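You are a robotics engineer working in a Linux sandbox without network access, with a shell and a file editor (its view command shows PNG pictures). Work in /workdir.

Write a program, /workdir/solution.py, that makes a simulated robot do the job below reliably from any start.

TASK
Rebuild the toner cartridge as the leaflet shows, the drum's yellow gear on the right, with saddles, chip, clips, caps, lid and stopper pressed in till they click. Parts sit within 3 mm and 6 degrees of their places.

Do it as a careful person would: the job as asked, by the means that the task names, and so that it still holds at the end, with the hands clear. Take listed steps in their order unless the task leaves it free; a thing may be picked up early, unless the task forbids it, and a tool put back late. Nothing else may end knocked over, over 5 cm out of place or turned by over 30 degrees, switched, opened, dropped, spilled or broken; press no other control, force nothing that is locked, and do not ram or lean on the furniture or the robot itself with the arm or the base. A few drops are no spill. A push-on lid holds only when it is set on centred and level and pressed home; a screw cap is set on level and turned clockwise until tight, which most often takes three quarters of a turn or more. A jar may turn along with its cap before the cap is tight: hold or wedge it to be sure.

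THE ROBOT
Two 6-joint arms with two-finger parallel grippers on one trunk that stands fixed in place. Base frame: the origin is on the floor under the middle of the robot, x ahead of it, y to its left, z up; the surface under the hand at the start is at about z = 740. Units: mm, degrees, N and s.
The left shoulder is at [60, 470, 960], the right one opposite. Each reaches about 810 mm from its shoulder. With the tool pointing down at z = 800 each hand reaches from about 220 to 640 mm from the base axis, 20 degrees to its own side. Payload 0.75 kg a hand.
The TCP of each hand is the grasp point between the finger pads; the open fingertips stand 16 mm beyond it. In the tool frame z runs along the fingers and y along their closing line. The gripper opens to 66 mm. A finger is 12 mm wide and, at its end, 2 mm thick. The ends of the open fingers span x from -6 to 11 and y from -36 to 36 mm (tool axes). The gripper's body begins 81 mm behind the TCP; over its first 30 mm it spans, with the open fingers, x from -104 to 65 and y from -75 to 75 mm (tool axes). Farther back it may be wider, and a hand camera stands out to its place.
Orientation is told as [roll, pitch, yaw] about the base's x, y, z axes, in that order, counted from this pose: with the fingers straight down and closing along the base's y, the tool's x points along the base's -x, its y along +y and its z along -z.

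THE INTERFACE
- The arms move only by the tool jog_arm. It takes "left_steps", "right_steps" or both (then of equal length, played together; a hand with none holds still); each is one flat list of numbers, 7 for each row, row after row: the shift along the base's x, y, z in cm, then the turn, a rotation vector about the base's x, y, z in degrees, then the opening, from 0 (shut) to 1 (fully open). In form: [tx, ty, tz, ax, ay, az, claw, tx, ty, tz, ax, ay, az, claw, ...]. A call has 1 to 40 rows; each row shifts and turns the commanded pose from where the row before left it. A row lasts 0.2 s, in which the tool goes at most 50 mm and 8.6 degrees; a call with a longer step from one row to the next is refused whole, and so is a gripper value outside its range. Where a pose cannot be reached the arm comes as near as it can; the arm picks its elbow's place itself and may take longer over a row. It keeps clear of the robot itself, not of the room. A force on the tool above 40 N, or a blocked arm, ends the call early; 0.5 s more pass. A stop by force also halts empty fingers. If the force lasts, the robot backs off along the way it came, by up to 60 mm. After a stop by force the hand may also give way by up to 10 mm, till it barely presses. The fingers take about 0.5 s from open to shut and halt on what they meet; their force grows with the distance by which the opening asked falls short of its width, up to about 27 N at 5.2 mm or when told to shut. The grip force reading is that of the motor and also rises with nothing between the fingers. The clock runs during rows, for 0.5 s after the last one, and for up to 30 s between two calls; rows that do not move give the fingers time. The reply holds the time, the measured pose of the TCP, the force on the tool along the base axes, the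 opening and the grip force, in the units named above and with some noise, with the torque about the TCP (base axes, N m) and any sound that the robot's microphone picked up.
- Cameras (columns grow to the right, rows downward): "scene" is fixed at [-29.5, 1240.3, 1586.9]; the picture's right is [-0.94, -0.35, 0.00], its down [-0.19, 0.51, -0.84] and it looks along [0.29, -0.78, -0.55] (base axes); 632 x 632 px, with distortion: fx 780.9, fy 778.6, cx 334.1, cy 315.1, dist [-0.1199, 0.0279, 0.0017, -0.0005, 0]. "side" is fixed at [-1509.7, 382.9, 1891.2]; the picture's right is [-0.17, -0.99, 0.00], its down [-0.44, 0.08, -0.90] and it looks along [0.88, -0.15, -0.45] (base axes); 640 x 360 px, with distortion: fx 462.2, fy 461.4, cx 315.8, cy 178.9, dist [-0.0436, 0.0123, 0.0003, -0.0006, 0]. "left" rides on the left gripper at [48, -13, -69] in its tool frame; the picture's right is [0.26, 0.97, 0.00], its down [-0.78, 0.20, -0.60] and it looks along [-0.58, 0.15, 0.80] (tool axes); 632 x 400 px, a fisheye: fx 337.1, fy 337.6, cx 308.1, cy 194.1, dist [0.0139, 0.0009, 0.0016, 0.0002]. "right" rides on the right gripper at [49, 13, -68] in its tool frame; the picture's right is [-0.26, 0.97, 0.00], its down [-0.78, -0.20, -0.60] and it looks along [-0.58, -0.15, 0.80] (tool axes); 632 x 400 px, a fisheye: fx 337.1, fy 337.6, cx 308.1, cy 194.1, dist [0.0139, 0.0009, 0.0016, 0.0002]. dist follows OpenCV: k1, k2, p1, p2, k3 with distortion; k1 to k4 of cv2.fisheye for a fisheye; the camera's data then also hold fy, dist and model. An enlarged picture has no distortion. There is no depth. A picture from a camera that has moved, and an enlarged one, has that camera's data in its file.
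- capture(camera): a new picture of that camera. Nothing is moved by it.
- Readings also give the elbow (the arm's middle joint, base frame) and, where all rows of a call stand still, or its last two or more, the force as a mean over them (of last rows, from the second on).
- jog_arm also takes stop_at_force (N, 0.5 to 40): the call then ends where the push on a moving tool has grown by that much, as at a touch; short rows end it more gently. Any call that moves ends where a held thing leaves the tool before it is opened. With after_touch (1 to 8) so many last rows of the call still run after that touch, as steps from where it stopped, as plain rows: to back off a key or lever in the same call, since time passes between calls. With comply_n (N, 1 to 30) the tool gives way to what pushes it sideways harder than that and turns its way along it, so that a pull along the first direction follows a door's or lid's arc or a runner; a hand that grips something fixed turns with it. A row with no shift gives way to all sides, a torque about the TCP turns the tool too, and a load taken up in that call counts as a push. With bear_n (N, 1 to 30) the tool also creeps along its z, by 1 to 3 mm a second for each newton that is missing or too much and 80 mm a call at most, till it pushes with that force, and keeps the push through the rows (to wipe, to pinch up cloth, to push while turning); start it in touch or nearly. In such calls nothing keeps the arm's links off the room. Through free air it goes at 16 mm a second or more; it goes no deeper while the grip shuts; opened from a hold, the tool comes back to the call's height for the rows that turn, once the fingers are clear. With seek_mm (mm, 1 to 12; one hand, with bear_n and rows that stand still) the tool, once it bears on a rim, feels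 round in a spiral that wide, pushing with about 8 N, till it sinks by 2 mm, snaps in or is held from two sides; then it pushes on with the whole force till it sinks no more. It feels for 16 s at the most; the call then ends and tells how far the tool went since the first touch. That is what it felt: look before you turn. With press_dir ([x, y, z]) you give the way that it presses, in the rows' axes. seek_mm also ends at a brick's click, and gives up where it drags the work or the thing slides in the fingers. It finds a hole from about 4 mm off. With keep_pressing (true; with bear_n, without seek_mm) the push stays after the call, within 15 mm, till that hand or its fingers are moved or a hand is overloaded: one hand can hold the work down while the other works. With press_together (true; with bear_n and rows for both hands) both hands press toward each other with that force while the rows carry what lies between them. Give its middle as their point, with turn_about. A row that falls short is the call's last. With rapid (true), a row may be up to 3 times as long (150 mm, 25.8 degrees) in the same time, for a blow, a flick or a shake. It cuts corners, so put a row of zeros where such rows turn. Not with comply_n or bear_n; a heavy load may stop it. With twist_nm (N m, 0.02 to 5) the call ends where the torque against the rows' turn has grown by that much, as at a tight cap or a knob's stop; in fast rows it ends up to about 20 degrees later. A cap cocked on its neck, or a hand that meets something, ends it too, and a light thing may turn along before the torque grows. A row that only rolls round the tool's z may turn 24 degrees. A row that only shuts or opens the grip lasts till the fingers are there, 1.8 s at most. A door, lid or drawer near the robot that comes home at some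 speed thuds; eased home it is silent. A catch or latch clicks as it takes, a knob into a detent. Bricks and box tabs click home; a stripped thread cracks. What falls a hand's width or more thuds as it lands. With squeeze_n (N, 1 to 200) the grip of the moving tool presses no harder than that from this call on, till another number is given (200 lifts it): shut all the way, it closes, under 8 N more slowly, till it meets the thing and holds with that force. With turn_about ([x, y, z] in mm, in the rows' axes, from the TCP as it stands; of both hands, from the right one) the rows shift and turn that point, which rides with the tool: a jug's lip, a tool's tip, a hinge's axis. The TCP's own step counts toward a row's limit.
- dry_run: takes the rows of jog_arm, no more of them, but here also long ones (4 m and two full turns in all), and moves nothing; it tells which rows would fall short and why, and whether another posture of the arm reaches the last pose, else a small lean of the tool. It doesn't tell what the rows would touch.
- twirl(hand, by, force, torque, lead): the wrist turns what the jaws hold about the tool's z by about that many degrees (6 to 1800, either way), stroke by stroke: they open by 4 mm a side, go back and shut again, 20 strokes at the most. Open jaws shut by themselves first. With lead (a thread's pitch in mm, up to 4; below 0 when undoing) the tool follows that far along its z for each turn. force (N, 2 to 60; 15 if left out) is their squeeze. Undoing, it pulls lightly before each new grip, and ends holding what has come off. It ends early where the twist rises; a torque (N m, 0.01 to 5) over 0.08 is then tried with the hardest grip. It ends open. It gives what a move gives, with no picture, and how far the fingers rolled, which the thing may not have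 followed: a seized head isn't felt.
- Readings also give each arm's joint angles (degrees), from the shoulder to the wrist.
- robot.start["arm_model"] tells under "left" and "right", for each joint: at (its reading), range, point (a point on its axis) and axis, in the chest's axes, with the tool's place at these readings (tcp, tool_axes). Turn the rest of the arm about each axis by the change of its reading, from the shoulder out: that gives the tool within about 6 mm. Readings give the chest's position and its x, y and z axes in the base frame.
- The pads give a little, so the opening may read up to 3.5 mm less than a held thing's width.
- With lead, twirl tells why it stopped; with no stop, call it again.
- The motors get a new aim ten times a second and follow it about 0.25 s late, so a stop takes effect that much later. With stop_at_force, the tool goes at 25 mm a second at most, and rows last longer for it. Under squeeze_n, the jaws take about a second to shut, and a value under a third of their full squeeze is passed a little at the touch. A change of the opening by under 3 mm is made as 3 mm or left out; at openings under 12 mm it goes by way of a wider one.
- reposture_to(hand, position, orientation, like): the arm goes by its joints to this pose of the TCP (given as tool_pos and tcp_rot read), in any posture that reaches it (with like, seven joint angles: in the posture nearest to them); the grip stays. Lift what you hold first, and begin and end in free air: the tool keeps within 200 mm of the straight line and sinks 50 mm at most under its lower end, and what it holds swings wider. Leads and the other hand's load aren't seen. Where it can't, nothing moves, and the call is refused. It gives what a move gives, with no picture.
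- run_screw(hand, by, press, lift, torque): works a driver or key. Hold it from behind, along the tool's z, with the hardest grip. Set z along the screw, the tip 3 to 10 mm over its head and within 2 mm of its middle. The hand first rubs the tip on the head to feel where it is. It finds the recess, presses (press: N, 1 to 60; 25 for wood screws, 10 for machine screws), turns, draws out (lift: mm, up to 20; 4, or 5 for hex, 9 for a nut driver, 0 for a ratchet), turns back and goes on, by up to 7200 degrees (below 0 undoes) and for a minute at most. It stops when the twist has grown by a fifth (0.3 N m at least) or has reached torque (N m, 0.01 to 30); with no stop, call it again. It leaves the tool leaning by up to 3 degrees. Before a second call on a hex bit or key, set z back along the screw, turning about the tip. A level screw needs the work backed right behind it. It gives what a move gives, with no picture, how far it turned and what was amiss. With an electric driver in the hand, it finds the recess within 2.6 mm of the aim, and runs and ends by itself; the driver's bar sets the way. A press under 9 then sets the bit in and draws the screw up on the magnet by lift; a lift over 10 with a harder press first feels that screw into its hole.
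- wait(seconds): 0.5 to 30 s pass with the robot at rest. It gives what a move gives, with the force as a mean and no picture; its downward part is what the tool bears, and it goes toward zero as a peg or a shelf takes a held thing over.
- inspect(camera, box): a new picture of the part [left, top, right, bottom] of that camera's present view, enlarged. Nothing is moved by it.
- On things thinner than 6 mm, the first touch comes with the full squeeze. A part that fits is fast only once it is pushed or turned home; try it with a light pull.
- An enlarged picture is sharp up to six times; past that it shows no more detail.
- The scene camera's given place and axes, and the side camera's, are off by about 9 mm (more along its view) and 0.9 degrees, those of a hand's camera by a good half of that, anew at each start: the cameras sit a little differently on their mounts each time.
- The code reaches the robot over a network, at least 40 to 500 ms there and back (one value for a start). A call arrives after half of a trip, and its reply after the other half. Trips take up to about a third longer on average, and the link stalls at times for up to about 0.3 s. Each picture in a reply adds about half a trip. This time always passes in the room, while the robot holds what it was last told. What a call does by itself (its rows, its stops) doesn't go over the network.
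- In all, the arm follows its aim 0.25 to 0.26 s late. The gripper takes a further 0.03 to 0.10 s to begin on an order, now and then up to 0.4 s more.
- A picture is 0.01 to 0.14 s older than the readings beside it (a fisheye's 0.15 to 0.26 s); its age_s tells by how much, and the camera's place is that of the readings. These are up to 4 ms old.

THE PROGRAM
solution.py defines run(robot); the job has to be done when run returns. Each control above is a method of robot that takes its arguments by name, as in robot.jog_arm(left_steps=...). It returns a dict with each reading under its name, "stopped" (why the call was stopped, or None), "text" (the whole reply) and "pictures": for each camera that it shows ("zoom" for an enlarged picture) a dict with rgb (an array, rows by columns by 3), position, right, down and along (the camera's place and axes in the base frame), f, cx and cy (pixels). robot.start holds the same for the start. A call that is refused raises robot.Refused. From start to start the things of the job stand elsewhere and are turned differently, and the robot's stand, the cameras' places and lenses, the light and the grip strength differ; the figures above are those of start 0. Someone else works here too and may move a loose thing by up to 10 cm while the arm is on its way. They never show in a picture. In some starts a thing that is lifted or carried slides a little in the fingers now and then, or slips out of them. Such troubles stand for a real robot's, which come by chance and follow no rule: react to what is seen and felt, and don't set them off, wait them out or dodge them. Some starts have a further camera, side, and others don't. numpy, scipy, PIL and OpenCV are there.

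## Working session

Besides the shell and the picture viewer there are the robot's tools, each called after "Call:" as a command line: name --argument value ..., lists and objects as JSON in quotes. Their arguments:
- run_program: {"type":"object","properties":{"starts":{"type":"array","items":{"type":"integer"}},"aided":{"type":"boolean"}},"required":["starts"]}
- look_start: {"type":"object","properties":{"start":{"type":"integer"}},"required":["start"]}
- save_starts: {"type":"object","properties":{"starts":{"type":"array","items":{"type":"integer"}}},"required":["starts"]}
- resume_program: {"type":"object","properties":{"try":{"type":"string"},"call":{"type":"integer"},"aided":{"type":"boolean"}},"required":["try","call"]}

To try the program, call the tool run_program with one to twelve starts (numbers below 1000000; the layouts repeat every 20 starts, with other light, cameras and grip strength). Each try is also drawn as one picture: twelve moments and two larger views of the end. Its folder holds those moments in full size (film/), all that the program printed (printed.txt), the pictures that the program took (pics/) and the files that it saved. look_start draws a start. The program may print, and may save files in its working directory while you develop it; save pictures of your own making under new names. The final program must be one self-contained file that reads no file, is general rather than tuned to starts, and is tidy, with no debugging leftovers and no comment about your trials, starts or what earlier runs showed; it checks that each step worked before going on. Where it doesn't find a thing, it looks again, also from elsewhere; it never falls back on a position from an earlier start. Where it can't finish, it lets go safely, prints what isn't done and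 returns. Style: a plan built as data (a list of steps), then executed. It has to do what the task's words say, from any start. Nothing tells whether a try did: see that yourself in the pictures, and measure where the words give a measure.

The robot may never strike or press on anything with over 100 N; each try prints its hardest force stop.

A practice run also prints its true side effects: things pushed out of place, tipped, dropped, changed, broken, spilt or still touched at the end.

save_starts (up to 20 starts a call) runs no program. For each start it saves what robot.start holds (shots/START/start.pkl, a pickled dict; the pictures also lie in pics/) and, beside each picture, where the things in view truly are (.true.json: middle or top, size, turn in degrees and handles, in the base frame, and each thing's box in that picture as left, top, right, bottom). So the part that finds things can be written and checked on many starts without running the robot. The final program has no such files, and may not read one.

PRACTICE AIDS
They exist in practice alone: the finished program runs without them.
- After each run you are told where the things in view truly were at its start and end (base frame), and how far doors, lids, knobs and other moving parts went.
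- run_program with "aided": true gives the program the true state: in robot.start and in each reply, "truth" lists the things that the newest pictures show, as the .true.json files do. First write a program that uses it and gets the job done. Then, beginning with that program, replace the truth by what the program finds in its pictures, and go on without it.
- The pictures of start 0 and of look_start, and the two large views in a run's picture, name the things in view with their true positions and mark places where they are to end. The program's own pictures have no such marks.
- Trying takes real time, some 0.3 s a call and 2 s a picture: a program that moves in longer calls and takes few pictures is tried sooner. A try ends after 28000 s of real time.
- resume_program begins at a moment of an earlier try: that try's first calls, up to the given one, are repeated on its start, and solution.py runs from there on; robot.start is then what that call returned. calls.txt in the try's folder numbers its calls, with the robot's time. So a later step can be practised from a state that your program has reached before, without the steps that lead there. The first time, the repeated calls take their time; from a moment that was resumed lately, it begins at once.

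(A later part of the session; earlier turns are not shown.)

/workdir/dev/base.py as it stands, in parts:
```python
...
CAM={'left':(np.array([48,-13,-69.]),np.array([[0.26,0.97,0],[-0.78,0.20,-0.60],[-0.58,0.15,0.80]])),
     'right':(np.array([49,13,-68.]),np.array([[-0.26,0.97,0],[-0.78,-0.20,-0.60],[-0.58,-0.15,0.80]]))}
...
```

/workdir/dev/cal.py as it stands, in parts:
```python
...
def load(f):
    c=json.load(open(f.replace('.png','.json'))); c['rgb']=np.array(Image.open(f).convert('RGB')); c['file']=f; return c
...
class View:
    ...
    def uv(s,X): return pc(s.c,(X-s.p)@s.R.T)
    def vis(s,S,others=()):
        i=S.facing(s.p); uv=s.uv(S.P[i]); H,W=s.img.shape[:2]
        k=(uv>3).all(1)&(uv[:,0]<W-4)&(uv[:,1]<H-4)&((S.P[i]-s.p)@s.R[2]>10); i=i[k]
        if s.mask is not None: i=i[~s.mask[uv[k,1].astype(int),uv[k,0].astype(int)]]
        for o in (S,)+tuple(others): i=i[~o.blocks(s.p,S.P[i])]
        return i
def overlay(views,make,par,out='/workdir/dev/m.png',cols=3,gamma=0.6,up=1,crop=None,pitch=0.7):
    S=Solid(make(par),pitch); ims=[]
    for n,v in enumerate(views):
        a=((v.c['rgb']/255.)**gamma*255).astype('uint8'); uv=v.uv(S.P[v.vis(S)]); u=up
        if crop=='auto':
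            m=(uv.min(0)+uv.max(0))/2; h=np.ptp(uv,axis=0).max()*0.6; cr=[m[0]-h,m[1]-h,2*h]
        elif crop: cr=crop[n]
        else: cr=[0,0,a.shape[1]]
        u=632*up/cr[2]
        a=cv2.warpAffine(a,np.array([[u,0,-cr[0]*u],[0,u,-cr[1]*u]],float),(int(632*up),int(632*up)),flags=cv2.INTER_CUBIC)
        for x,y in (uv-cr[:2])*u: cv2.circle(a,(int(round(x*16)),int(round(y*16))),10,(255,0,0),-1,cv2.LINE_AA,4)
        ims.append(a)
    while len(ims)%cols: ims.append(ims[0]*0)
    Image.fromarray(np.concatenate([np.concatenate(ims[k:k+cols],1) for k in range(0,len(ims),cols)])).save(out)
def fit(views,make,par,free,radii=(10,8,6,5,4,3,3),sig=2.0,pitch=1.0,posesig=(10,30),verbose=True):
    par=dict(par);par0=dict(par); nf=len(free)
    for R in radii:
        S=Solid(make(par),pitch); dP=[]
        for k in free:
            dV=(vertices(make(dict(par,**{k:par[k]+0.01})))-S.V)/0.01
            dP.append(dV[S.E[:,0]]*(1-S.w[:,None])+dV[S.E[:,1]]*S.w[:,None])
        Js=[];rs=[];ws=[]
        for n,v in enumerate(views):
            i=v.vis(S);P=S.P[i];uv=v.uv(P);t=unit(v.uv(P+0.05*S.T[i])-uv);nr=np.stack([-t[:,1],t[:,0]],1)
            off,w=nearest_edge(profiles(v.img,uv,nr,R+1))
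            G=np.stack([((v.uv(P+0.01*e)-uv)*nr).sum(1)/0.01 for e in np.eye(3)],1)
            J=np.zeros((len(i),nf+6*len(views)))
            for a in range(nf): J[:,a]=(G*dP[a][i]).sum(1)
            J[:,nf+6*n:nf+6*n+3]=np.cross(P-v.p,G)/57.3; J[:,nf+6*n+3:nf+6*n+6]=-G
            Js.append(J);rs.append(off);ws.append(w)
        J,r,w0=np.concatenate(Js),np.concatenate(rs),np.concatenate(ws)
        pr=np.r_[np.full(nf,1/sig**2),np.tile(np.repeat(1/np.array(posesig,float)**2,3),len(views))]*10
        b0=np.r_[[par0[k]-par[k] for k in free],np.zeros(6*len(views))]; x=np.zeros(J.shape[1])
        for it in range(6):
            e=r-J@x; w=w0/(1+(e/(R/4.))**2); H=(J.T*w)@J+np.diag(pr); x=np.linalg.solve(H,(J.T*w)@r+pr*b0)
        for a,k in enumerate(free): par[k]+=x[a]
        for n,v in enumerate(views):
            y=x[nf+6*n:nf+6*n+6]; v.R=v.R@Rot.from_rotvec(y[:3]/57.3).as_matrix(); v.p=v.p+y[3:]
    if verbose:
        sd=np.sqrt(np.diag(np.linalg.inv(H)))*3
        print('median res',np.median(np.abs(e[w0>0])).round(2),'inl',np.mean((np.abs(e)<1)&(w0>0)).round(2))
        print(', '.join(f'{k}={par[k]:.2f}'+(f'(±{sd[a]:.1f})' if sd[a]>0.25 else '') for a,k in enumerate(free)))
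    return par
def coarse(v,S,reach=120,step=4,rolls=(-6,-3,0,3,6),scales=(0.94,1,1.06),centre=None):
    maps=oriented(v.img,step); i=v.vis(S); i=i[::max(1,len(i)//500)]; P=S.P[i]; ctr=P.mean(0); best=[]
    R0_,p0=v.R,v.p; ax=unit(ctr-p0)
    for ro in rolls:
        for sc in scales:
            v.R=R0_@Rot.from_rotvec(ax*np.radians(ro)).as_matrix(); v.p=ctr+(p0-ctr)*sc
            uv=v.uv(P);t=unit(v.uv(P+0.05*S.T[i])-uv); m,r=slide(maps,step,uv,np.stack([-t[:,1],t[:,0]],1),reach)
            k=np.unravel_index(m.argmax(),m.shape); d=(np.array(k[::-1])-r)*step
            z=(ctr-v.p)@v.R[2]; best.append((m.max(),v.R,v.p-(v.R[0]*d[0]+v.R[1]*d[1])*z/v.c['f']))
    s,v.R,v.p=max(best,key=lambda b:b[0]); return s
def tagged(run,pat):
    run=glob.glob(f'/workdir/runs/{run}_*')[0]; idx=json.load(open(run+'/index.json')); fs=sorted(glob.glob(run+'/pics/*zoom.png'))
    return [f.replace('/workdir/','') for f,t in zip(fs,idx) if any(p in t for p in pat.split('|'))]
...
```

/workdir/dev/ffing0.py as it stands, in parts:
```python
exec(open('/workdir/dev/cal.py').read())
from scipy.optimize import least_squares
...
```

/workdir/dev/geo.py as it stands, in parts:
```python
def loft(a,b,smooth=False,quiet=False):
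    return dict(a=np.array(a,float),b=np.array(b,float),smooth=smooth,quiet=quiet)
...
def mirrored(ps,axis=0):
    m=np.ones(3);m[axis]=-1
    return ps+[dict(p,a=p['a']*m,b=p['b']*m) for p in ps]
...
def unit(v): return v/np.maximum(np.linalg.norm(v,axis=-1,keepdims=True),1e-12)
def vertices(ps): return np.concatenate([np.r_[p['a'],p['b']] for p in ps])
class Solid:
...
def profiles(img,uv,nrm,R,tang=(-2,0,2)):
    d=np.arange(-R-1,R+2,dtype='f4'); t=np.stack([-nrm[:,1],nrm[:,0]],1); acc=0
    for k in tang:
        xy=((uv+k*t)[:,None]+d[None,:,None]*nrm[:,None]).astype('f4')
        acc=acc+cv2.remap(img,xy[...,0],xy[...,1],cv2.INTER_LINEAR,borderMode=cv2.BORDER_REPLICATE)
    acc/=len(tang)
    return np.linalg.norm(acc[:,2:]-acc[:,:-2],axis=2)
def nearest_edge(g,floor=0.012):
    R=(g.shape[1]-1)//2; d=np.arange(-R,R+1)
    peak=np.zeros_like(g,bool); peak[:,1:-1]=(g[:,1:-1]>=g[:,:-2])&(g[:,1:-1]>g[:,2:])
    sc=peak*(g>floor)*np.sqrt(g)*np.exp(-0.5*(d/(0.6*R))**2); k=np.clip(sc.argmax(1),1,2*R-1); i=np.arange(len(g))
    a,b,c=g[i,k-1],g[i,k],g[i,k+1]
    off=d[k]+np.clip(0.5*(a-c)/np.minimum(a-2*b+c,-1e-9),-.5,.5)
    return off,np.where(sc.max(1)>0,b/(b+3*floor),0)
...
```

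```bash
cd /workdir; python3 - <<'E'
s=open('dev/cal.py').read()
a=s.index('def fit(');b=s.index('def coarse')
s=s[:a]+'''def fit(views,make,par,free,radii=(10,8,6,5,4,3,3),sig=2.0,pitch=1.0,posesig=(10,30),verbose=True,sel=None):
    par=dict(par);par0=dict(par); nf=len(free)
    gs=[getattr(v,'group',n) for n,v in enumerate(views)]; G_=sorted(set(gs),key=str); ng=len(G_)
    for R in radii:
        cache={}
        def model(ex):
            key=tuple(ex.items())
            if key not in cache:
                pp=dict(par,**ex); S=Solid(make(pp),pitch); dP=[]
                for k in free:
                    dV=(vertices(make(dict(pp,**{k:par[k]+0.01})))-S.V)/0.01
                    dP.append(dV[S.E[:,0]]*(1-S.w[:,None])+dV[S.E[:,1]]*S.w[:,None])
                cache[key]=S,dP
            return cache[key]
        Js=[];rs=[];ws=[]
        for n,v in enumerate(views):
            S,dP=model(getattr(v,'extra',{})); n=G_.index(gs[n])
            i=v.vis(S)
            if sel: i=i[sel(S.P[i])]
            P=S.P[i];uv=v.uv(P);t=unit(v.uv(P+0.05*S.T[i])-uv);nr=np.stack([-t[:,1],t[:,0]],1)
            off,w=nearest_edge(profiles(v.img,uv,nr,R+1))
            G=np.stack([((v.uv(P+0.01*e)-uv)*nr).sum(1)/0.01 for e in np.eye(3)],1)
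            J=np.zeros((len(i),nf+6*ng))
            for a in range(nf): J[:,a]=(G*dP[a][i]).sum(1)
            J[:,nf+6*n:nf+6*n+3]=np.cross(P-v.p,G)/57.3; J[:,nf+6*n+3:nf+6*n+6]=-G
            Js.append(J);rs.append(off);ws.append(w)
        J,r,w0=np.concatenate(Js),np.concatenate(rs),np.concatenate(ws)
        pr=np.r_[np.full(nf,1/sig**2),np.tile(np.repeat(1/np.array(posesig,float)**2,3),ng)]*10
        b0=np.r_[[par0[k]-par[k] for k in free],np.zeros(6*ng)]; x=np.zeros(J.shape[1])
        for it in range(6):
            e=r-J@x; w=w0/(1+(e/(R/4.))**2); H=(J.T*w)@J+np.diag(pr); x=np.linalg.solve(H,(J.T*w)@r+pr*b0)
        for a,k in enumerate(free): par[k]+=x[a]
        for n,v in enumerate(views):
            n=G_.index(gs[n]); y=x[nf+6*n:nf+6*n+6]; v.R=v.R@Rot.from_rotvec(y[:3]/57.3).as_matrix(); v.p=v.p+y[3:]
    if verbose:
        sd=np.sqrt(np.diag(np.linalg.inv(H)))*3
        print('median res',np.median(np.abs(e[w0>0])).round(2),'inl',np.mean((np.abs(e)<1)&(w0>0)).round(2))
        if free: print(', '.join(f'{k}={par[k]:.2f}'+(f'(±{sd[a]:.1f})' if sd[a]>0.25 else '') for a,k in enumerate(free)))
    return par
'''+s[b:]
s=s.replace("""    S=Solid(make(par),pitch); ims=[]
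    for n,v in enumerate(views):
""","""    ims=[]
    for n,v in enumerate(views):
        S=Solid(make(dict(par,**getattr(v,'extra',{}))),pitch)
""")
open('dev/cal.py','w').write(s)
E
cat > dev/ffing.py <<'E'
exec(open('/workdir/dev/cal.py').read())
par=dict(xa=3.5,za=16,xb=-4.2,zb=14,xc=19,xd=-17,t0=1.6,tc=14,td=14,ti=0,xh=-1.5,zh=-2,xh1=9,xh2=-9,g0=0,gap=66)
def fingers(p):
    g=type('P',(),p); y=g.gap/2+g.g0
    f=[loft([(g.xa,y,g.za),(g.xb,y+g.ti*(16-g.zb)/41,g.zb),(g.xb,y+g.t0,g.zb),(g.xa,y+g.t0,g.za)],[(g.xc,y+g.ti,-25),(g.xd,y+g.ti,-25),(g.xd,y+g.td,-25),(g.xc,y+g.tc,-25)])]
    a=np.array([(g.xh1,y+g.ti-.1,-25),(g.xh,y+g.ti*(16-g.zh)/41-.1,g.zh),(g.xh2,y+g.ti-.1,-25)])
    return mirrored(f+[dict(a=a,b=a-[0,1,0],mark='open')],1)
def toolview(f,h):
    c,A=CAM[h]; return View(f,Rot.from_matrix(A).as_matrix(),c.copy())
sel=lambda P:P[:,2]>-23
if __name__=='__main__':
    idx=json.load(open(glob.glob('runs/010*/index.json')[0])); views=[]
    for h in('left','right'):
        vs=[]
        for f,t in zip(tagged('010','own'+h),[t for t in idx if 'own'+h in t]):
            v=toolview(f,h); v.extra={'gap':float(t.split()[1])}; v.group=h; vs.append(v)
        if h=='left': vs[0].p=vs[0].p+[4,-3.3,-4]
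        print(coarse(vs[0],Solid(fingers(par)),reach=60,rolls=(-1,0,1),scales=(.94,.97,1,1.03,1.06)),vs[0].p)
        for v in vs: v.R,v.p=vs[0].R,vs[0].p
        views+=vs
    par=fit(views,fingers,par,[],radii=(16,12,10),sel=sel,posesig=(.3,10),pitch=.5)
    par=fit(views,fingers,par,[k for k in par if k not in('gap','xa','za')],radii=(16,14,12,10,8,6,5,4,3),sel=sel,posesig=(.1,10),sig=4,pitch=.5)
    for v in views[::4]: print(v.p-CAM[v.group][0],Rot.from_matrix(toolview(v.c['file'],v.group).R.T@v.R).as_rotvec(degrees=True))
    pickle.dump(par,open('dev/fing.pkl','wb'))
    overlay([views[k] for k in(0,2,3,4,5,6)],fingers,par,gamma=0.6,up=0.8)
E
export OMP_NUM_THREADS=1 OPENBLAS_NUM_THREADS=1; python3 dev/ffing.py
```

```text
0.4802122 [ 50.56276637 -15.33011106 -71.08207412]
0.5671583 [ 44.28255514  14.59146674 -74.1538393 ]
median res 3.64 inl 0.14
median res 0.68 inl 0.46
xb=-6.48, zb=15.43(±0.4), xc=18.78, xd=-18.39(±0.3), t0=0.37, tc=12.62(±0.3), td=14.00(±3.8), ti=3.55, xh=-1.12, zh=-5.76(±0.4), xh1=3.48, xh2=-20.59(±0.7), g0=-0.14
[ 4.39358748 -2.71519702 -2.95141638] [-0.29208463  1.1049097   0.09812484]
[-2.17567465  2.8667884  -7.55132707] [ 0.26971874  1.90540278 -0.70917612]
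```

View /workdir/dev/m.png

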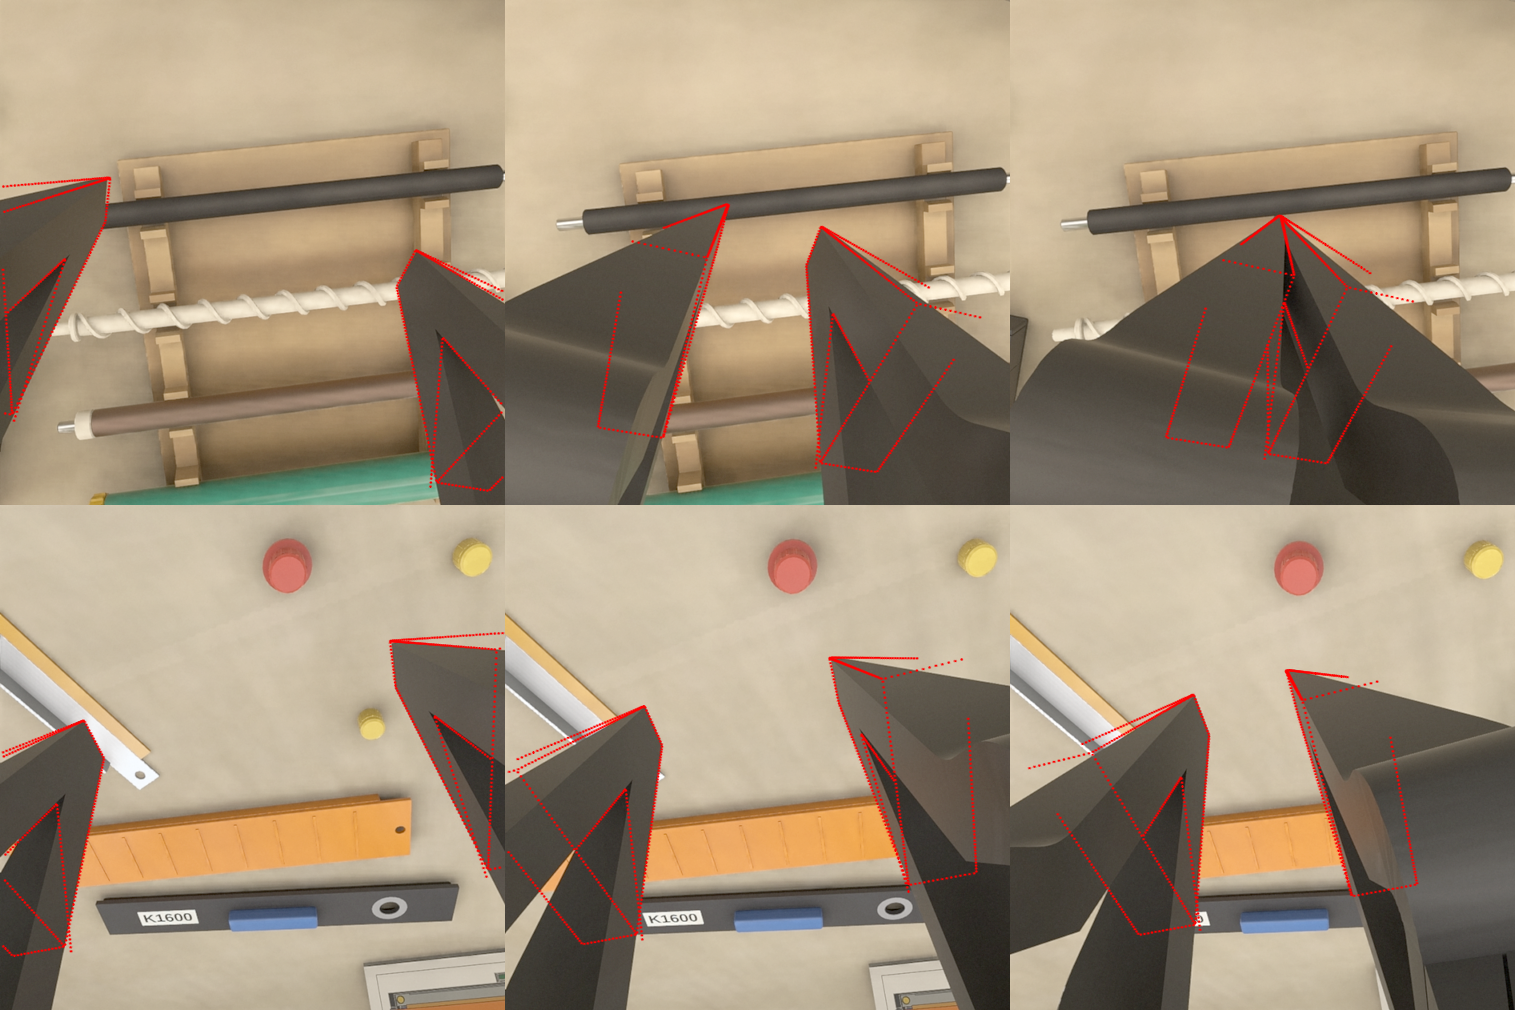

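```bash
cd /workdir; ls; ls dev; wc -l dev/*.py; cat dev/base.py dev/kin.py
```

```text
dev
pics
runs
shots
solution.py
start0
ba.pkl
ba.py
base.py
cal.py
ffing.py
ffing0.py
fing.pkl
fshell.py
geo.py
kin.py
m.png
m1.png
mont.py
photo.py
sheet.py
shell.pkl
t1.py
zm.py
   61 dev/ba.py
   49 dev/base.py
   88 dev/cal.py
   25 dev/ffing.py
   21 dev/ffing0.py
   31 dev/fshell.py
   85 dev/geo.py
   60 dev/kin.py
   12 dev/mont.py
   25 dev/photo.py
   12 dev/sheet.py
   14 dev/t1.py
   15 dev/zm.py
  498 total
import numpy as np, cv2, json, pickle
from scipy.spatial.transform import Rotation as Rot
R0=np.diag([-1.,1.,-1.])
def rpy2R(rpy): return Rot.from_euler('xyz',rpy,degrees=True).as_matrix()@R0
def R2rpy(R): return Rot.from_matrix(R@R0).as_euler('xyz',degrees=True)
def camR(p): return np.array([p['right'],p['down'],p['along']],float)
def project(p,X):
    X=np.atleast_2d(np.asarray(X,float)); c=(X-np.array(p['position']))@camR(p).T
    f=p['f']; fy=p.get('fy',f); m=p.get('model')
    if m=='fisheye':
        r=np.hypot(c[:,0],c[:,1]); th=np.arctan2(r,c[:,2]); k=p['dist']
        td=th*(1+k[0]*th**2+k[1]*th**4+k[2]*th**6+k[3]*th**8); s=td/np.maximum(r,1e-9)
        x,y=c[:,0]*s,c[:,1]*s
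    else:
        x,y=c[:,0]/c[:,2],c[:,1]/c[:,2]
        if m=='radial':
            k1,k2,p1,p2,k3=p['dist']; r2=x*x+y*y; g=1+k1*r2+k2*r2*r2+k3*r2**3
            x,y=x*g+2*p1*x*y+p2*(r2+2*x*x),y*g+p1*(r2+2*y*y)+2*p2*x*y
    return np.stack([f*x+p['cx'],fy*y+p['cy']],1)
class Bot:
    def __init__(s,robot):
        s.r=robot; s.last=robot.start; s.cmd={}; s.claw={'left':1.,'right':1.}
        for h in('left','right'): s.cmd[h]=s.pose(h)
    def pose(s,h): return np.array(s.last[h+'_tool_pos'],float),rpy2R(s.last[h+'_tcp_rot'])
    def move(s,h,p,R=None,claw=None,step=40,rstep=8,**kw):
        p0,R0_=s.cmd[h]; R=R0_ if R is None else R
        if claw is not None: s.claw[h]=claw
        d=np.asarray(p,float)-p0; rv=Rot.from_matrix(R@R0_.T).as_rotvec(degrees=True)
        n=int(max(1,np.ceil(np.linalg.norm(d)/step),np.ceil(np.linalg.norm(rv)/rstep)))
        row=list(d/n/10)+list(rv/n)+[s.claw[h]]
        while n>0:
            k=min(n,40); s.last=s.r.jog_arm(**{h+'_steps':[float(v) for v in row]*k},**kw); n-=k
        s.cmd[h]=(np.asarray(p,float),R)
        return s.last
    def cap(s,c):
        r=s.r.capture(camera=c); s.pic=r['pictures'][c]; s.rep=r; return s.pic
    def zoom(s,c,pic,X,half):
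        u,v=project(pic,X)[0]; H,W=pic['rgb'].shape[:2]
        u=np.clip(u,half,W-half);v=np.clip(v,half,H-half)
        r=s.r.inspect(camera=c,box=[int(u-half),int(v-half),int(u+half),int(v+half)]); s.rep=r
        return r['pictures']['zoom']
CAM={'left':(np.array([48,-13,-69.]),np.array([[0.26,0.97,0],[-0.78,0.20,-0.60],[-0.58,0.15,0.80]])),
     'right':(np.array([49,13,-68.]),np.array([[-0.26,0.97,0],[-0.78,-0.20,-0.60],[-0.58,-0.15,0.80]]))}
def lookpose(h,X,dist,rpy):
    R=rpy2R(rpy); c,A=CAM[h]
    d=np.array([-0.35,0.05*np.sign(-c[1]),0.93]); d/=np.linalg.norm(d)
    return np.asarray(X,float)-R@(c+d*dist),R
def thing(rep,name,k=0):
    return [t for t in rep['truth'] if t['name']==name][k]
SIDE={'left':-1.,'right':1.}
def rx(a): c,s=np.cos(np.radians(a)),np.sin(np.radians(a)); return np.array([[1,0,0],[0,c,-s],[0,s,c]])
def ry(a): c,s=np.cos(np.radians(a)),np.sin(np.radians(a)); return np.array([[c,0,s],[0,1,0],[-s,0,c]])
def rz(a): c,s=np.cos(np.radians(a)),np.sin(np.radians(a)); return np.array([[c,-s,0],[s,c,0],[0,0,1]])
RFIX=np.array([[0,0,1.],[0,1,0],[-1,0,0]])
L1=np.hypot(300,60);L2=300.;L3=200.;A1=np.degrees(np.arctan2(60,300))
def shoulder(h): return np.array([60.,-470*SIDE[h],960.])
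def fk(h,q):
    s=SIDE[h]; A=rz(s*q[0]); e=shoulder(h)+A@ry(q[1]+A1)@[0,0,L1]
    B=A@ry(q[1]+q[2]-90); w=e+B[:,0]*L2
    R=B@rx(s*q[3])@ry(q[4])@rx(s*q[5])@RFIX
    return w+L3*R[:,2],R
def ik(h,p,R,near=None):
    s=SIDE[h]; w=np.asarray(p,float)-L3*R[:,2]-shoulder(h); d=np.linalg.norm(w)
    if d>L1+L2-0.01: return None
    ph=np.degrees(np.arctan2(w[1],w[0])); el=np.degrees(np.arctan2(w[2],np.hypot(w[0],w[1])))
    q2=90-el-np.degrees(np.arccos((L1**2+d*d-L2**2)/(2*L1*d)))-A1
    q3=180+A1-np.degrees(np.arccos((L1**2+L2**2-d*d)/(2*L1*L2)))
    M=(rz(ph)@ry(q2+q3-90)).T@R@RFIX.T
    q5=np.degrees(np.arccos(np.clip(M[0,0],-1,1)))
    q4=np.degrees(np.arctan2(M[1,0],-M[2,0])); q6=np.degrees(np.arctan2(M[0,1],M[0,2]))
    return np.array([s*ph,q2,q3,s*q4,q5,s*q6])
def j6(a): return np.array([a[0],a[1],a[3],a[4],a[5],a[6]],float)
QLO=np.array([-170,-100,25,-170,-100,-170.]);QHI=np.array([170,68,175,170,122,170.])
BODY=np.array([[x,y,z] for x in(-104,65) for y in(-75,75) for z in(-81,-111)]+[[x,y,16] for x in(-6,11) for y in(-36,36)],float)
def ok(h,p,R,zmin=800):
    q=ik(h,p,R)
    if q is None or (q<QLO).any() or (q>QHI).any() or q[4]<12: return None
    if (p+BODY@R.T)[:,2].min()<zmin: return None
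    return q
def viewpose(h,X,v,dist,zmin=800,xmax=640):
    v=np.array(v,float);v/=np.linalg.norm(v); c,A=CAM[h]
    d=np.array([-0.40,0.13*np.sign(-c[1]),0.90]); d/=np.linalg.norm(d)
    Ra=Rot.align_vectors([v],[d])[0].as_matrix(); best=None
    for a in range(0,360,10):
        R=Rot.from_rotvec(v*np.radians(a)).as_matrix()@Ra; p=np.asarray(X,float)-R@(c+d*dist)
        q=ok(h,p,R,zmin)
        if q is None or (p+BODY@R.T)[:,0].max()>xmax or (p+BODY@R.T)[:,0].min()<190: continue
        cost=abs(q[3])+0.3*abs(q[5])+2*max(0,50-q[2])+0.5*abs(q[4]-80)
        if best is None or cost<best[0]: best=(cost,p,R,q)
    return best
def jmove(b,h,qs,claw=None):
    if claw is not None: b.claw[h]=claw
    p0,R0_=b.cmd[h]; q0=ik(h,p0,R0_); rows=[]
    for q1 in qs:
        n=int(np.ceil(max(np.abs(q1-q0).max()/3.2,1)))
        for k in range(1,n+1):
            p,R=fk(h,q0+(q1-q0)*k/n)
            rows.append([float(x) for x in list((p-p0)/10)+list(Rot.from_matrix(R@R0_.T).as_rotvec(degrees=True))+[b.claw[h]]]); p0,R0_=p,R
        q0=q1
    for k in range(0,len(rows),40):
        b.last=b.r.jog_arm(**{h+'_steps':sum(rows[k:k+40],[])})
    b.cmd[h]=(p0,R0_)
def visit(b,h,p,R):
    p0,R0_=b.cmd[h]
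    def up(p,R):
        for dz in (70,50,30,0):
            q=ik(h,p+[0,0,dz],R)
            if q is not None and q[2]>20: return q
    jmove(b,h,[up(p0,R0_),up(p,R),ik(h,p,R)])
```

```bash
cd /workdir; cat dev/geo.py dev/cal.py
```

```text
def loft(a,b,smooth=False,quiet=False):
    return dict(a=np.array(a,float),b=np.array(b,float),smooth=smooth,quiet=quiet)
def prism(axis,lo,hi,poly,**k):
    poly=np.array(poly,float)
    return loft(np.insert(poly,axis,lo,1),np.insert(poly,axis,hi,1),**k)
def box(x0,x1,y0,y1,z0,z1,**k): return prism(2,z0,z1,[(x0,y0),(x1,y0),(x1,y1),(x0,y1)],**k)
def rod(axis,lo,hi,r,at=(0,0),r2=None,n=20,**k):
    t=np.arange(n)*2*np.pi/n; ring=np.stack([np.cos(t),np.sin(t)],1)
    return loft(np.insert(at+ring*r,axis,lo,1),np.insert(at+ring*(r if r2 is None else r2),axis,hi,1),smooth=True,**k)
def mark(axis,at,poly,side=1):
    a=np.insert(np.array(poly,float),axis,at,1)
    return dict(a=a,b=a+side*np.eye(3)[axis],mark=True)
def circle(r,at=(0,0),n=20):
    t=np.arange(n)*2*np.pi/n
    return at+r*np.stack([np.cos(t),np.sin(t)],1)
def rect(x0,x1,y0,y1): return [(x0,y0),(x1,y0),(x1,y1),(x0,y1)]
def mirrored(ps,axis=0):
    m=np.ones(3);m[axis]=-1
    return ps+[dict(p,a=p['a']*m,b=p['b']*m) for p in ps]
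def moved(ps,R=np.eye(3),t=(0,0,0)): return [dict(p,a=p['a']@R.T+t,b=p['b']@R.T+t) for p in ps]
def unit(v): return v/np.maximum(np.linalg.norm(v,axis=-1,keepdims=True),1e-12)
def vertices(ps): return np.concatenate([np.r_[p['a'],p['b']] for p in ps])
class Solid:
    def __init__(s,pieces,pitch=1.5):
        s.pieces=pieces; s.V=vertices(pieces); planes=[];first=[];E=[];base=0;np_=0
        for p in pieces:
            a,b=p['a'],p['b'];n=len(a);nx=np.roll(np.arange(n),-1);mid=(a.mean(0)+b.mean(0))/2
            if p.get('mark'):
                planes.append([np.r_[unit(b[0]-a[0]),-1e6]]);first.append(np_)
                E+=[(base+i,base+nx[i],np_,np_,2) for i in range(n-(p['mark']=='open'))]; base+=2*n;np_+=1; continue
            N=np.r_[np.cross(b[nx]-a,b-a[nx]),[np.cross(a,a[nx]).sum(0),np.cross(b,b[nx]).sum(0)]]
            on=np.r_[(a+b+a[nx]+b[nx])/4,[a.mean(0),b.mean(0)]]; N=unit(N); N*=np.sign(((on-mid)*N).sum(1))[:,None]
            planes.append(np.c_[N,(N*on).sum(1)]);first.append(np_)
            if not p['quiet']:
                for i in range(n):
                    E+=[(base+i,base+nx[i],np_+i,np_+n,0),(base+n+i,base+n+nx[i],np_+i,np_+n+1,0),(base+i,base+n+i,np_+i,np_+(i-1)%n,p['smooth'])]
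            base+=2*n;np_+=n+2
        s.planes=np.concatenate(planes);s.first=np.array(first)
        E=np.array(E,int).reshape(-1,5);L=np.linalg.norm(s.V[E[:,1]]-s.V[E[:,0]],axis=1)
        cnt=np.where(L>0.3,np.maximum(1,np.round(L/pitch/np.clip(L/40,1,2))),0).astype(int); e=np.repeat(np.arange(len(E)),cnt)
        w=(np.arange(len(e))-np.repeat(np.cumsum(cnt)-cnt,cnt)+0.5)/cnt[e]; E=E[e]
        P=s.V[E[:,0]]*(1-w[:,None])+s.V[E[:,1]]*w[:,None]; T=unit(s.V[E[:,1]]-s.V[E[:,0]])
        n1,n2=s.planes[E[:,2],:3],s.planes[E[:,3],:3]
        filled=sum(s.inside(P+0.12*(np.cos(t)*n1+np.sin(t)*np.cross(T,n1))).astype(int) for t in (np.arange(24)+0.5)*np.pi/12)
        keep=(E[:,4]==2)|(filled<23)&((filled!=12)|((E[:,4]==1)&~s.inside(P+0.1*unit(n1+n2))))
        s.E,s.w,s.P,s.T,s.n1,s.n2,s.smooth=E[keep],w[keep],P[keep],T[keep],n1[keep],n2[keep],E[keep,4]==1
    def depth(s,P): return np.maximum.reduceat(P@s.planes[:,:3].T-s.planes[:,3],s.first,1).min(1)
    def inside(s,P): return s.depth(P)<0
    def blocks(s,eye,P,grow=-0.04):
        gap=(s.planes[:,3]+grow-s.planes[:,:3]@eye).astype('f4'); rate=((P-eye)@s.planes[:,:3].T).astype('f4')
        t=gap/np.where(np.abs(rate)<1e-7,1e-7,rate)
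        tin=np.maximum.reduceat(np.where(rate<=-1e-7,t,0),s.first,1); tout=np.minimum.reduceat(np.where(rate>-1e-7,t,1),s.first,1)
        return (tin<np.minimum(tout,1)).any(1)
    def facing(s,eye):
        f1,f2=((eye-s.P)*s.n1).sum(1)>0,((eye-s.P)*s.n2).sum(1)>0
        return np.flatnonzero(np.where(s.smooth,f1!=f2,f1|f2))
def prep(rgb,blur=0.8):
    return cv2.GaussianBlur(np.sqrt(rgb.astype('f4')/255+0.01),(0,0),blur)
def profiles(img,uv,nrm,R,tang=(-2,0,2)):
    d=np.arange(-R-1,R+2,dtype='f4'); t=np.stack([-nrm[:,1],nrm[:,0]],1); acc=0
    for k in tang:
        xy=((uv+k*t)[:,None]+d[None,:,None]*nrm[:,None]).astype('f4')
        acc=acc+cv2.remap(img,xy[...,0],xy[...,1],cv2.INTER_LINEAR,borderMode=cv2.BORDER_REPLICATE)
    acc/=len(tang)
    return np.linalg.norm(acc[:,2:]-acc[:,:-2],axis=2)
def nearest_edge(g,floor=0.012):
    R=(g.shape[1]-1)//2; d=np.arange(-R,R+1)
    peak=np.zeros_like(g,bool); peak[:,1:-1]=(g[:,1:-1]>=g[:,:-2])&(g[:,1:-1]>g[:,2:])
    sc=peak*(g>floor)*np.sqrt(g)*np.exp(-0.5*(d/(0.6*R))**2); k=np.clip(sc.argmax(1),1,2*R-1); i=np.arange(len(g))
    a,b,c=g[i,k-1],g[i,k],g[i,k+1]
    off=d[k]+np.clip(0.5*(a-c)/np.minimum(a-2*b+c,-1e-9),-.5,.5)
    return off,np.where(sc.max(1)>0,b/(b+3*floor),0)
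def oriented(img,step):
    small=cv2.GaussianBlur(cv2.resize(img,None,fx=1/step,fy=1/step,interpolation=cv2.INTER_AREA),(0,0),0.6)
    gx,gy=cv2.Sobel(small,-1,1,0)/4,cv2.Sobel(small,-1,0,1)/4; maps=[]
    for a in np.arange(8)*np.pi/8:
        c,s=np.float32(np.cos(a)),np.float32(np.sin(a))
        g=np.maximum(np.linalg.norm(c*gx+s*gy,axis=2)-1.5*np.linalg.norm(c*gy-s*gx,axis=2),0)
        maps.append(cv2.GaussianBlur(cv2.dilate(g/(g+0.06),np.ones((3,3))),(0,0),1.0))
    return np.array(maps)
def slide(maps,step,uv,nrm,reach):
    r=int(np.ceil(reach/step)); M=np.pad(maps,((0,0),(r,r),(r,r)),constant_values=0.15)
    b=np.round(np.arctan2(nrm[:,1],nrm[:,0])/(np.pi/8)).astype(int)%8
    c=np.clip(np.round((uv+0.5)/step-0.5).astype(int),0,np.array(maps.shape[:0:-1])-1)
    return np.lib.stride_tricks.sliding_window_view(M,(2*r+1,2*r+1),(1,2))[b,c[:,1],c[:,0]].mean(0),r
for _f in ('base','kin','geo'): exec(open(f'/workdir/dev/{_f}.py').read())
from PIL import Image, ImageDraw
import glob
from scipy.optimize import least_squares
def load(f):
    c=json.load(open(f.replace('.png','.json'))); c['rgb']=np.array(Image.open(f).convert('RGB')); c['file']=f; return c
def pc(c,X):
    return project(dict(c,position=[0,0,0],right=[1,0,0],down=[0,1,0],along=[0,0,1]),X)
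class View:
    def __init__(s,f,R,p,mask=None):
        s.c=load(f);s.R=R;s.p=p;s.img=prep(s.c['rgb']);s.mask=mask
    def uv(s,X): return pc(s.c,(X-s.p)@s.R.T)
    def vis(s,S,others=()):
        i=S.facing(s.p); uv=s.uv(S.P[i]); H,W=s.img.shape[:2]
        k=(uv>3).all(1)&(uv[:,0]<W-4)&(uv[:,1]<H-4)&((S.P[i]-s.p)@s.R[2]>10); i=i[k]
        if s.mask is not None: i=i[~s.mask[uv[k,1].astype(int),uv[k,0].astype(int)]]
        for o in (S,)+tuple(others): i=i[~o.blocks(s.p,S.P[i])]
        return i
def overlay(views,make,par,out='/workdir/dev/m.png',cols=3,gamma=0.6,up=1,crop=None,pitch=0.7):
    ims=[]
    for n,v in enumerate(views):
        S=Solid(make(dict(par,**getattr(v,'extra',{}))),pitch)
        a=((v.c['rgb']/255.)**gamma*255).astype('uint8'); uv=v.uv(S.P[v.vis(S)]); u=up
        if crop=='auto':
            m=(uv.min(0)+uv.max(0))/2; h=np.ptp(uv,axis=0).max()*0.6; cr=[m[0]-h,m[1]-h,2*h]
        elif crop: cr=crop[n]
        else: cr=[0,0,a.shape[1]]
        u=632*up/cr[2]
        a=cv2.warpAffine(a,np.array([[u,0,-cr[0]*u],[0,u,-cr[1]*u]],float),(int(632*up),int(632*up)),flags=cv2.INTER_CUBIC)
        for x,y in (uv-cr[:2])*u: cv2.circle(a,(int(round(x*16)),int(round(y*16))),10,(255,0,0),-1,cv2.LINE_AA,4)
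        ims.append(a)
    while len(ims)%cols: ims.append(ims[0]*0)
    Image.fromarray(np.concatenate([np.concatenate(ims[k:k+cols],1) for k in range(0,len(ims),cols)])).save(out)
def fit(views,make,par,free,radii=(10,8,6,5,4,3,3),sig=2.0,pitch=1.0,posesig=(10,30),verbose=True,sel=None):
    par=dict(par);par0=dict(par); nf=len(free)
    gs=[getattr(v,'group',n) for n,v in enumerate(views)]; G_=sorted(set(gs),key=str); ng=len(G_)
    for R in radii:
        cache={}
        def model(ex):
            key=tuple(ex.items())
            if key not in cache:
                pp=dict(par,**ex); S=Solid(make(pp),pitch); dP=[]
                for k in free:
                    dV=(vertices(make(dict(pp,**{k:par[k]+0.01})))-S.V)/0.01
                    dP.append(dV[S.E[:,0]]*(1-S.w[:,None])+dV[S.E[:,1]]*S.w[:,None])
                cache[key]=S,dP
            return cache[key]
        Js=[];rs=[];ws=[]
        for n,v in enumerate(views):
            S,dP=model(getattr(v,'extra',{})); n=G_.index(gs[n])
            i=v.vis(S)
            if sel: i=i[sel(S.P[i])]
            P=S.P[i];uv=v.uv(P);t=unit(v.uv(P+0.05*S.T[i])-uv);nr=np.stack([-t[:,1],t[:,0]],1)
            off,w=nearest_edge(profiles(v.img,uv,nr,R+1))
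            G=np.stack([((v.uv(P+0.01*e)-uv)*nr).sum(1)/0.01 for e in np.eye(3)],1)
            J=np.zeros((len(i),nf+6*ng))
            for a in range(nf): J[:,a]=(G*dP[a][i]).sum(1)
            J[:,nf+6*n:nf+6*n+3]=np.cross(P-v.p,G)/57.3; J[:,nf+6*n+3:nf+6*n+6]=-G
            Js.append(J);rs.append(off);ws.append(w)
        J,r,w0=np.concatenate(Js),np.concatenate(rs),np.concatenate(ws)
        pr=np.r_[np.full(nf,1/sig**2),np.tile(np.repeat(1/np.array(posesig,float)**2,3),ng)]*10
        b0=np.r_[[par0[k]-par[k] for k in free],np.zeros(6*ng)]; x=np.zeros(J.shape[1])
        for it in range(6):
            e=r-J@x; w=w0/(1+(e/(R/4.))**2); H=(J.T*w)@J+np.diag(pr); x=np.linalg.solve(H,(J.T*w)@r+pr*b0)
        for a,k in enumerate(free): par[k]+=x[a]
        for n,v in enumerate(views):
            n=G_.index(gs[n]); y=x[nf+6*n:nf+6*n+6]; v.R=v.R@Rot.from_rotvec(y[:3]/57.3).as_matrix(); v.p=v.p+y[3:]
    if verbose:
        sd=np.sqrt(np.diag(np.linalg.inv(H)))*3
        print('median res',np.median(np.abs(e[w0>0])).round(2),'inl',np.mean((np.abs(e)<1)&(w0>0)).round(2))
        if free: print(', '.join(f'{k}={par[k]:.2f}'+(f'(±{sd[a]:.1f})' if sd[a]>0.25 else '') for a,k in enumerate(free)))
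    return par
def coarse(v,S,reach=120,step=4,rolls=(-6,-3,0,3,6),scales=(0.94,1,1.06),centre=None):
    maps=oriented(v.img,step); i=v.vis(S); i=i[::max(1,len(i)//500)]; P=S.P[i]; ctr=P.mean(0); best=[]
    R0_,p0=v.R,v.p; ax=unit(ctr-p0)
    for ro in rolls:
        for sc in scales:
            v.R=R0_@Rot.from_rotvec(ax*np.radians(ro)).as_matrix(); v.p=ctr+(p0-ctr)*sc
            uv=v.uv(P);t=unit(v.uv(P+0.05*S.T[i])-uv); m,r=slide(maps,step,uv,np.stack([-t[:,1],t[:,0]],1),reach)
            k=np.unravel_index(m.argmax(),m.shape); d=(np.array(k[::-1])-r)*step
            z=(ctr-v.p)@v.R[2]; best.append((m.max(),v.R,v.p-(v.R[0]*d[0]+v.R[1]*d[1])*z/v.c['f']))
    s,v.R,v.p=max(best,key=lambda b:b[0]); return s
def tagged(run,pat):
    run=glob.glob(f'/workdir/runs/{run}_*')[0]; idx=json.load(open(run+'/index.json')); fs=sorted(glob.glob(run+'/pics/*zoom.png'))
    return [f.replace('/workdir/','') for f,t in zip(fs,idx) if any(p in t for p in pat.split('|'))]
def mkview(f,Robj,tobj):
    c=json.load(open(f.replace('.png','.json')))
    return View(f,camR(c)@Robj,Robj.T@(np.array(c['position'])-tobj))
```

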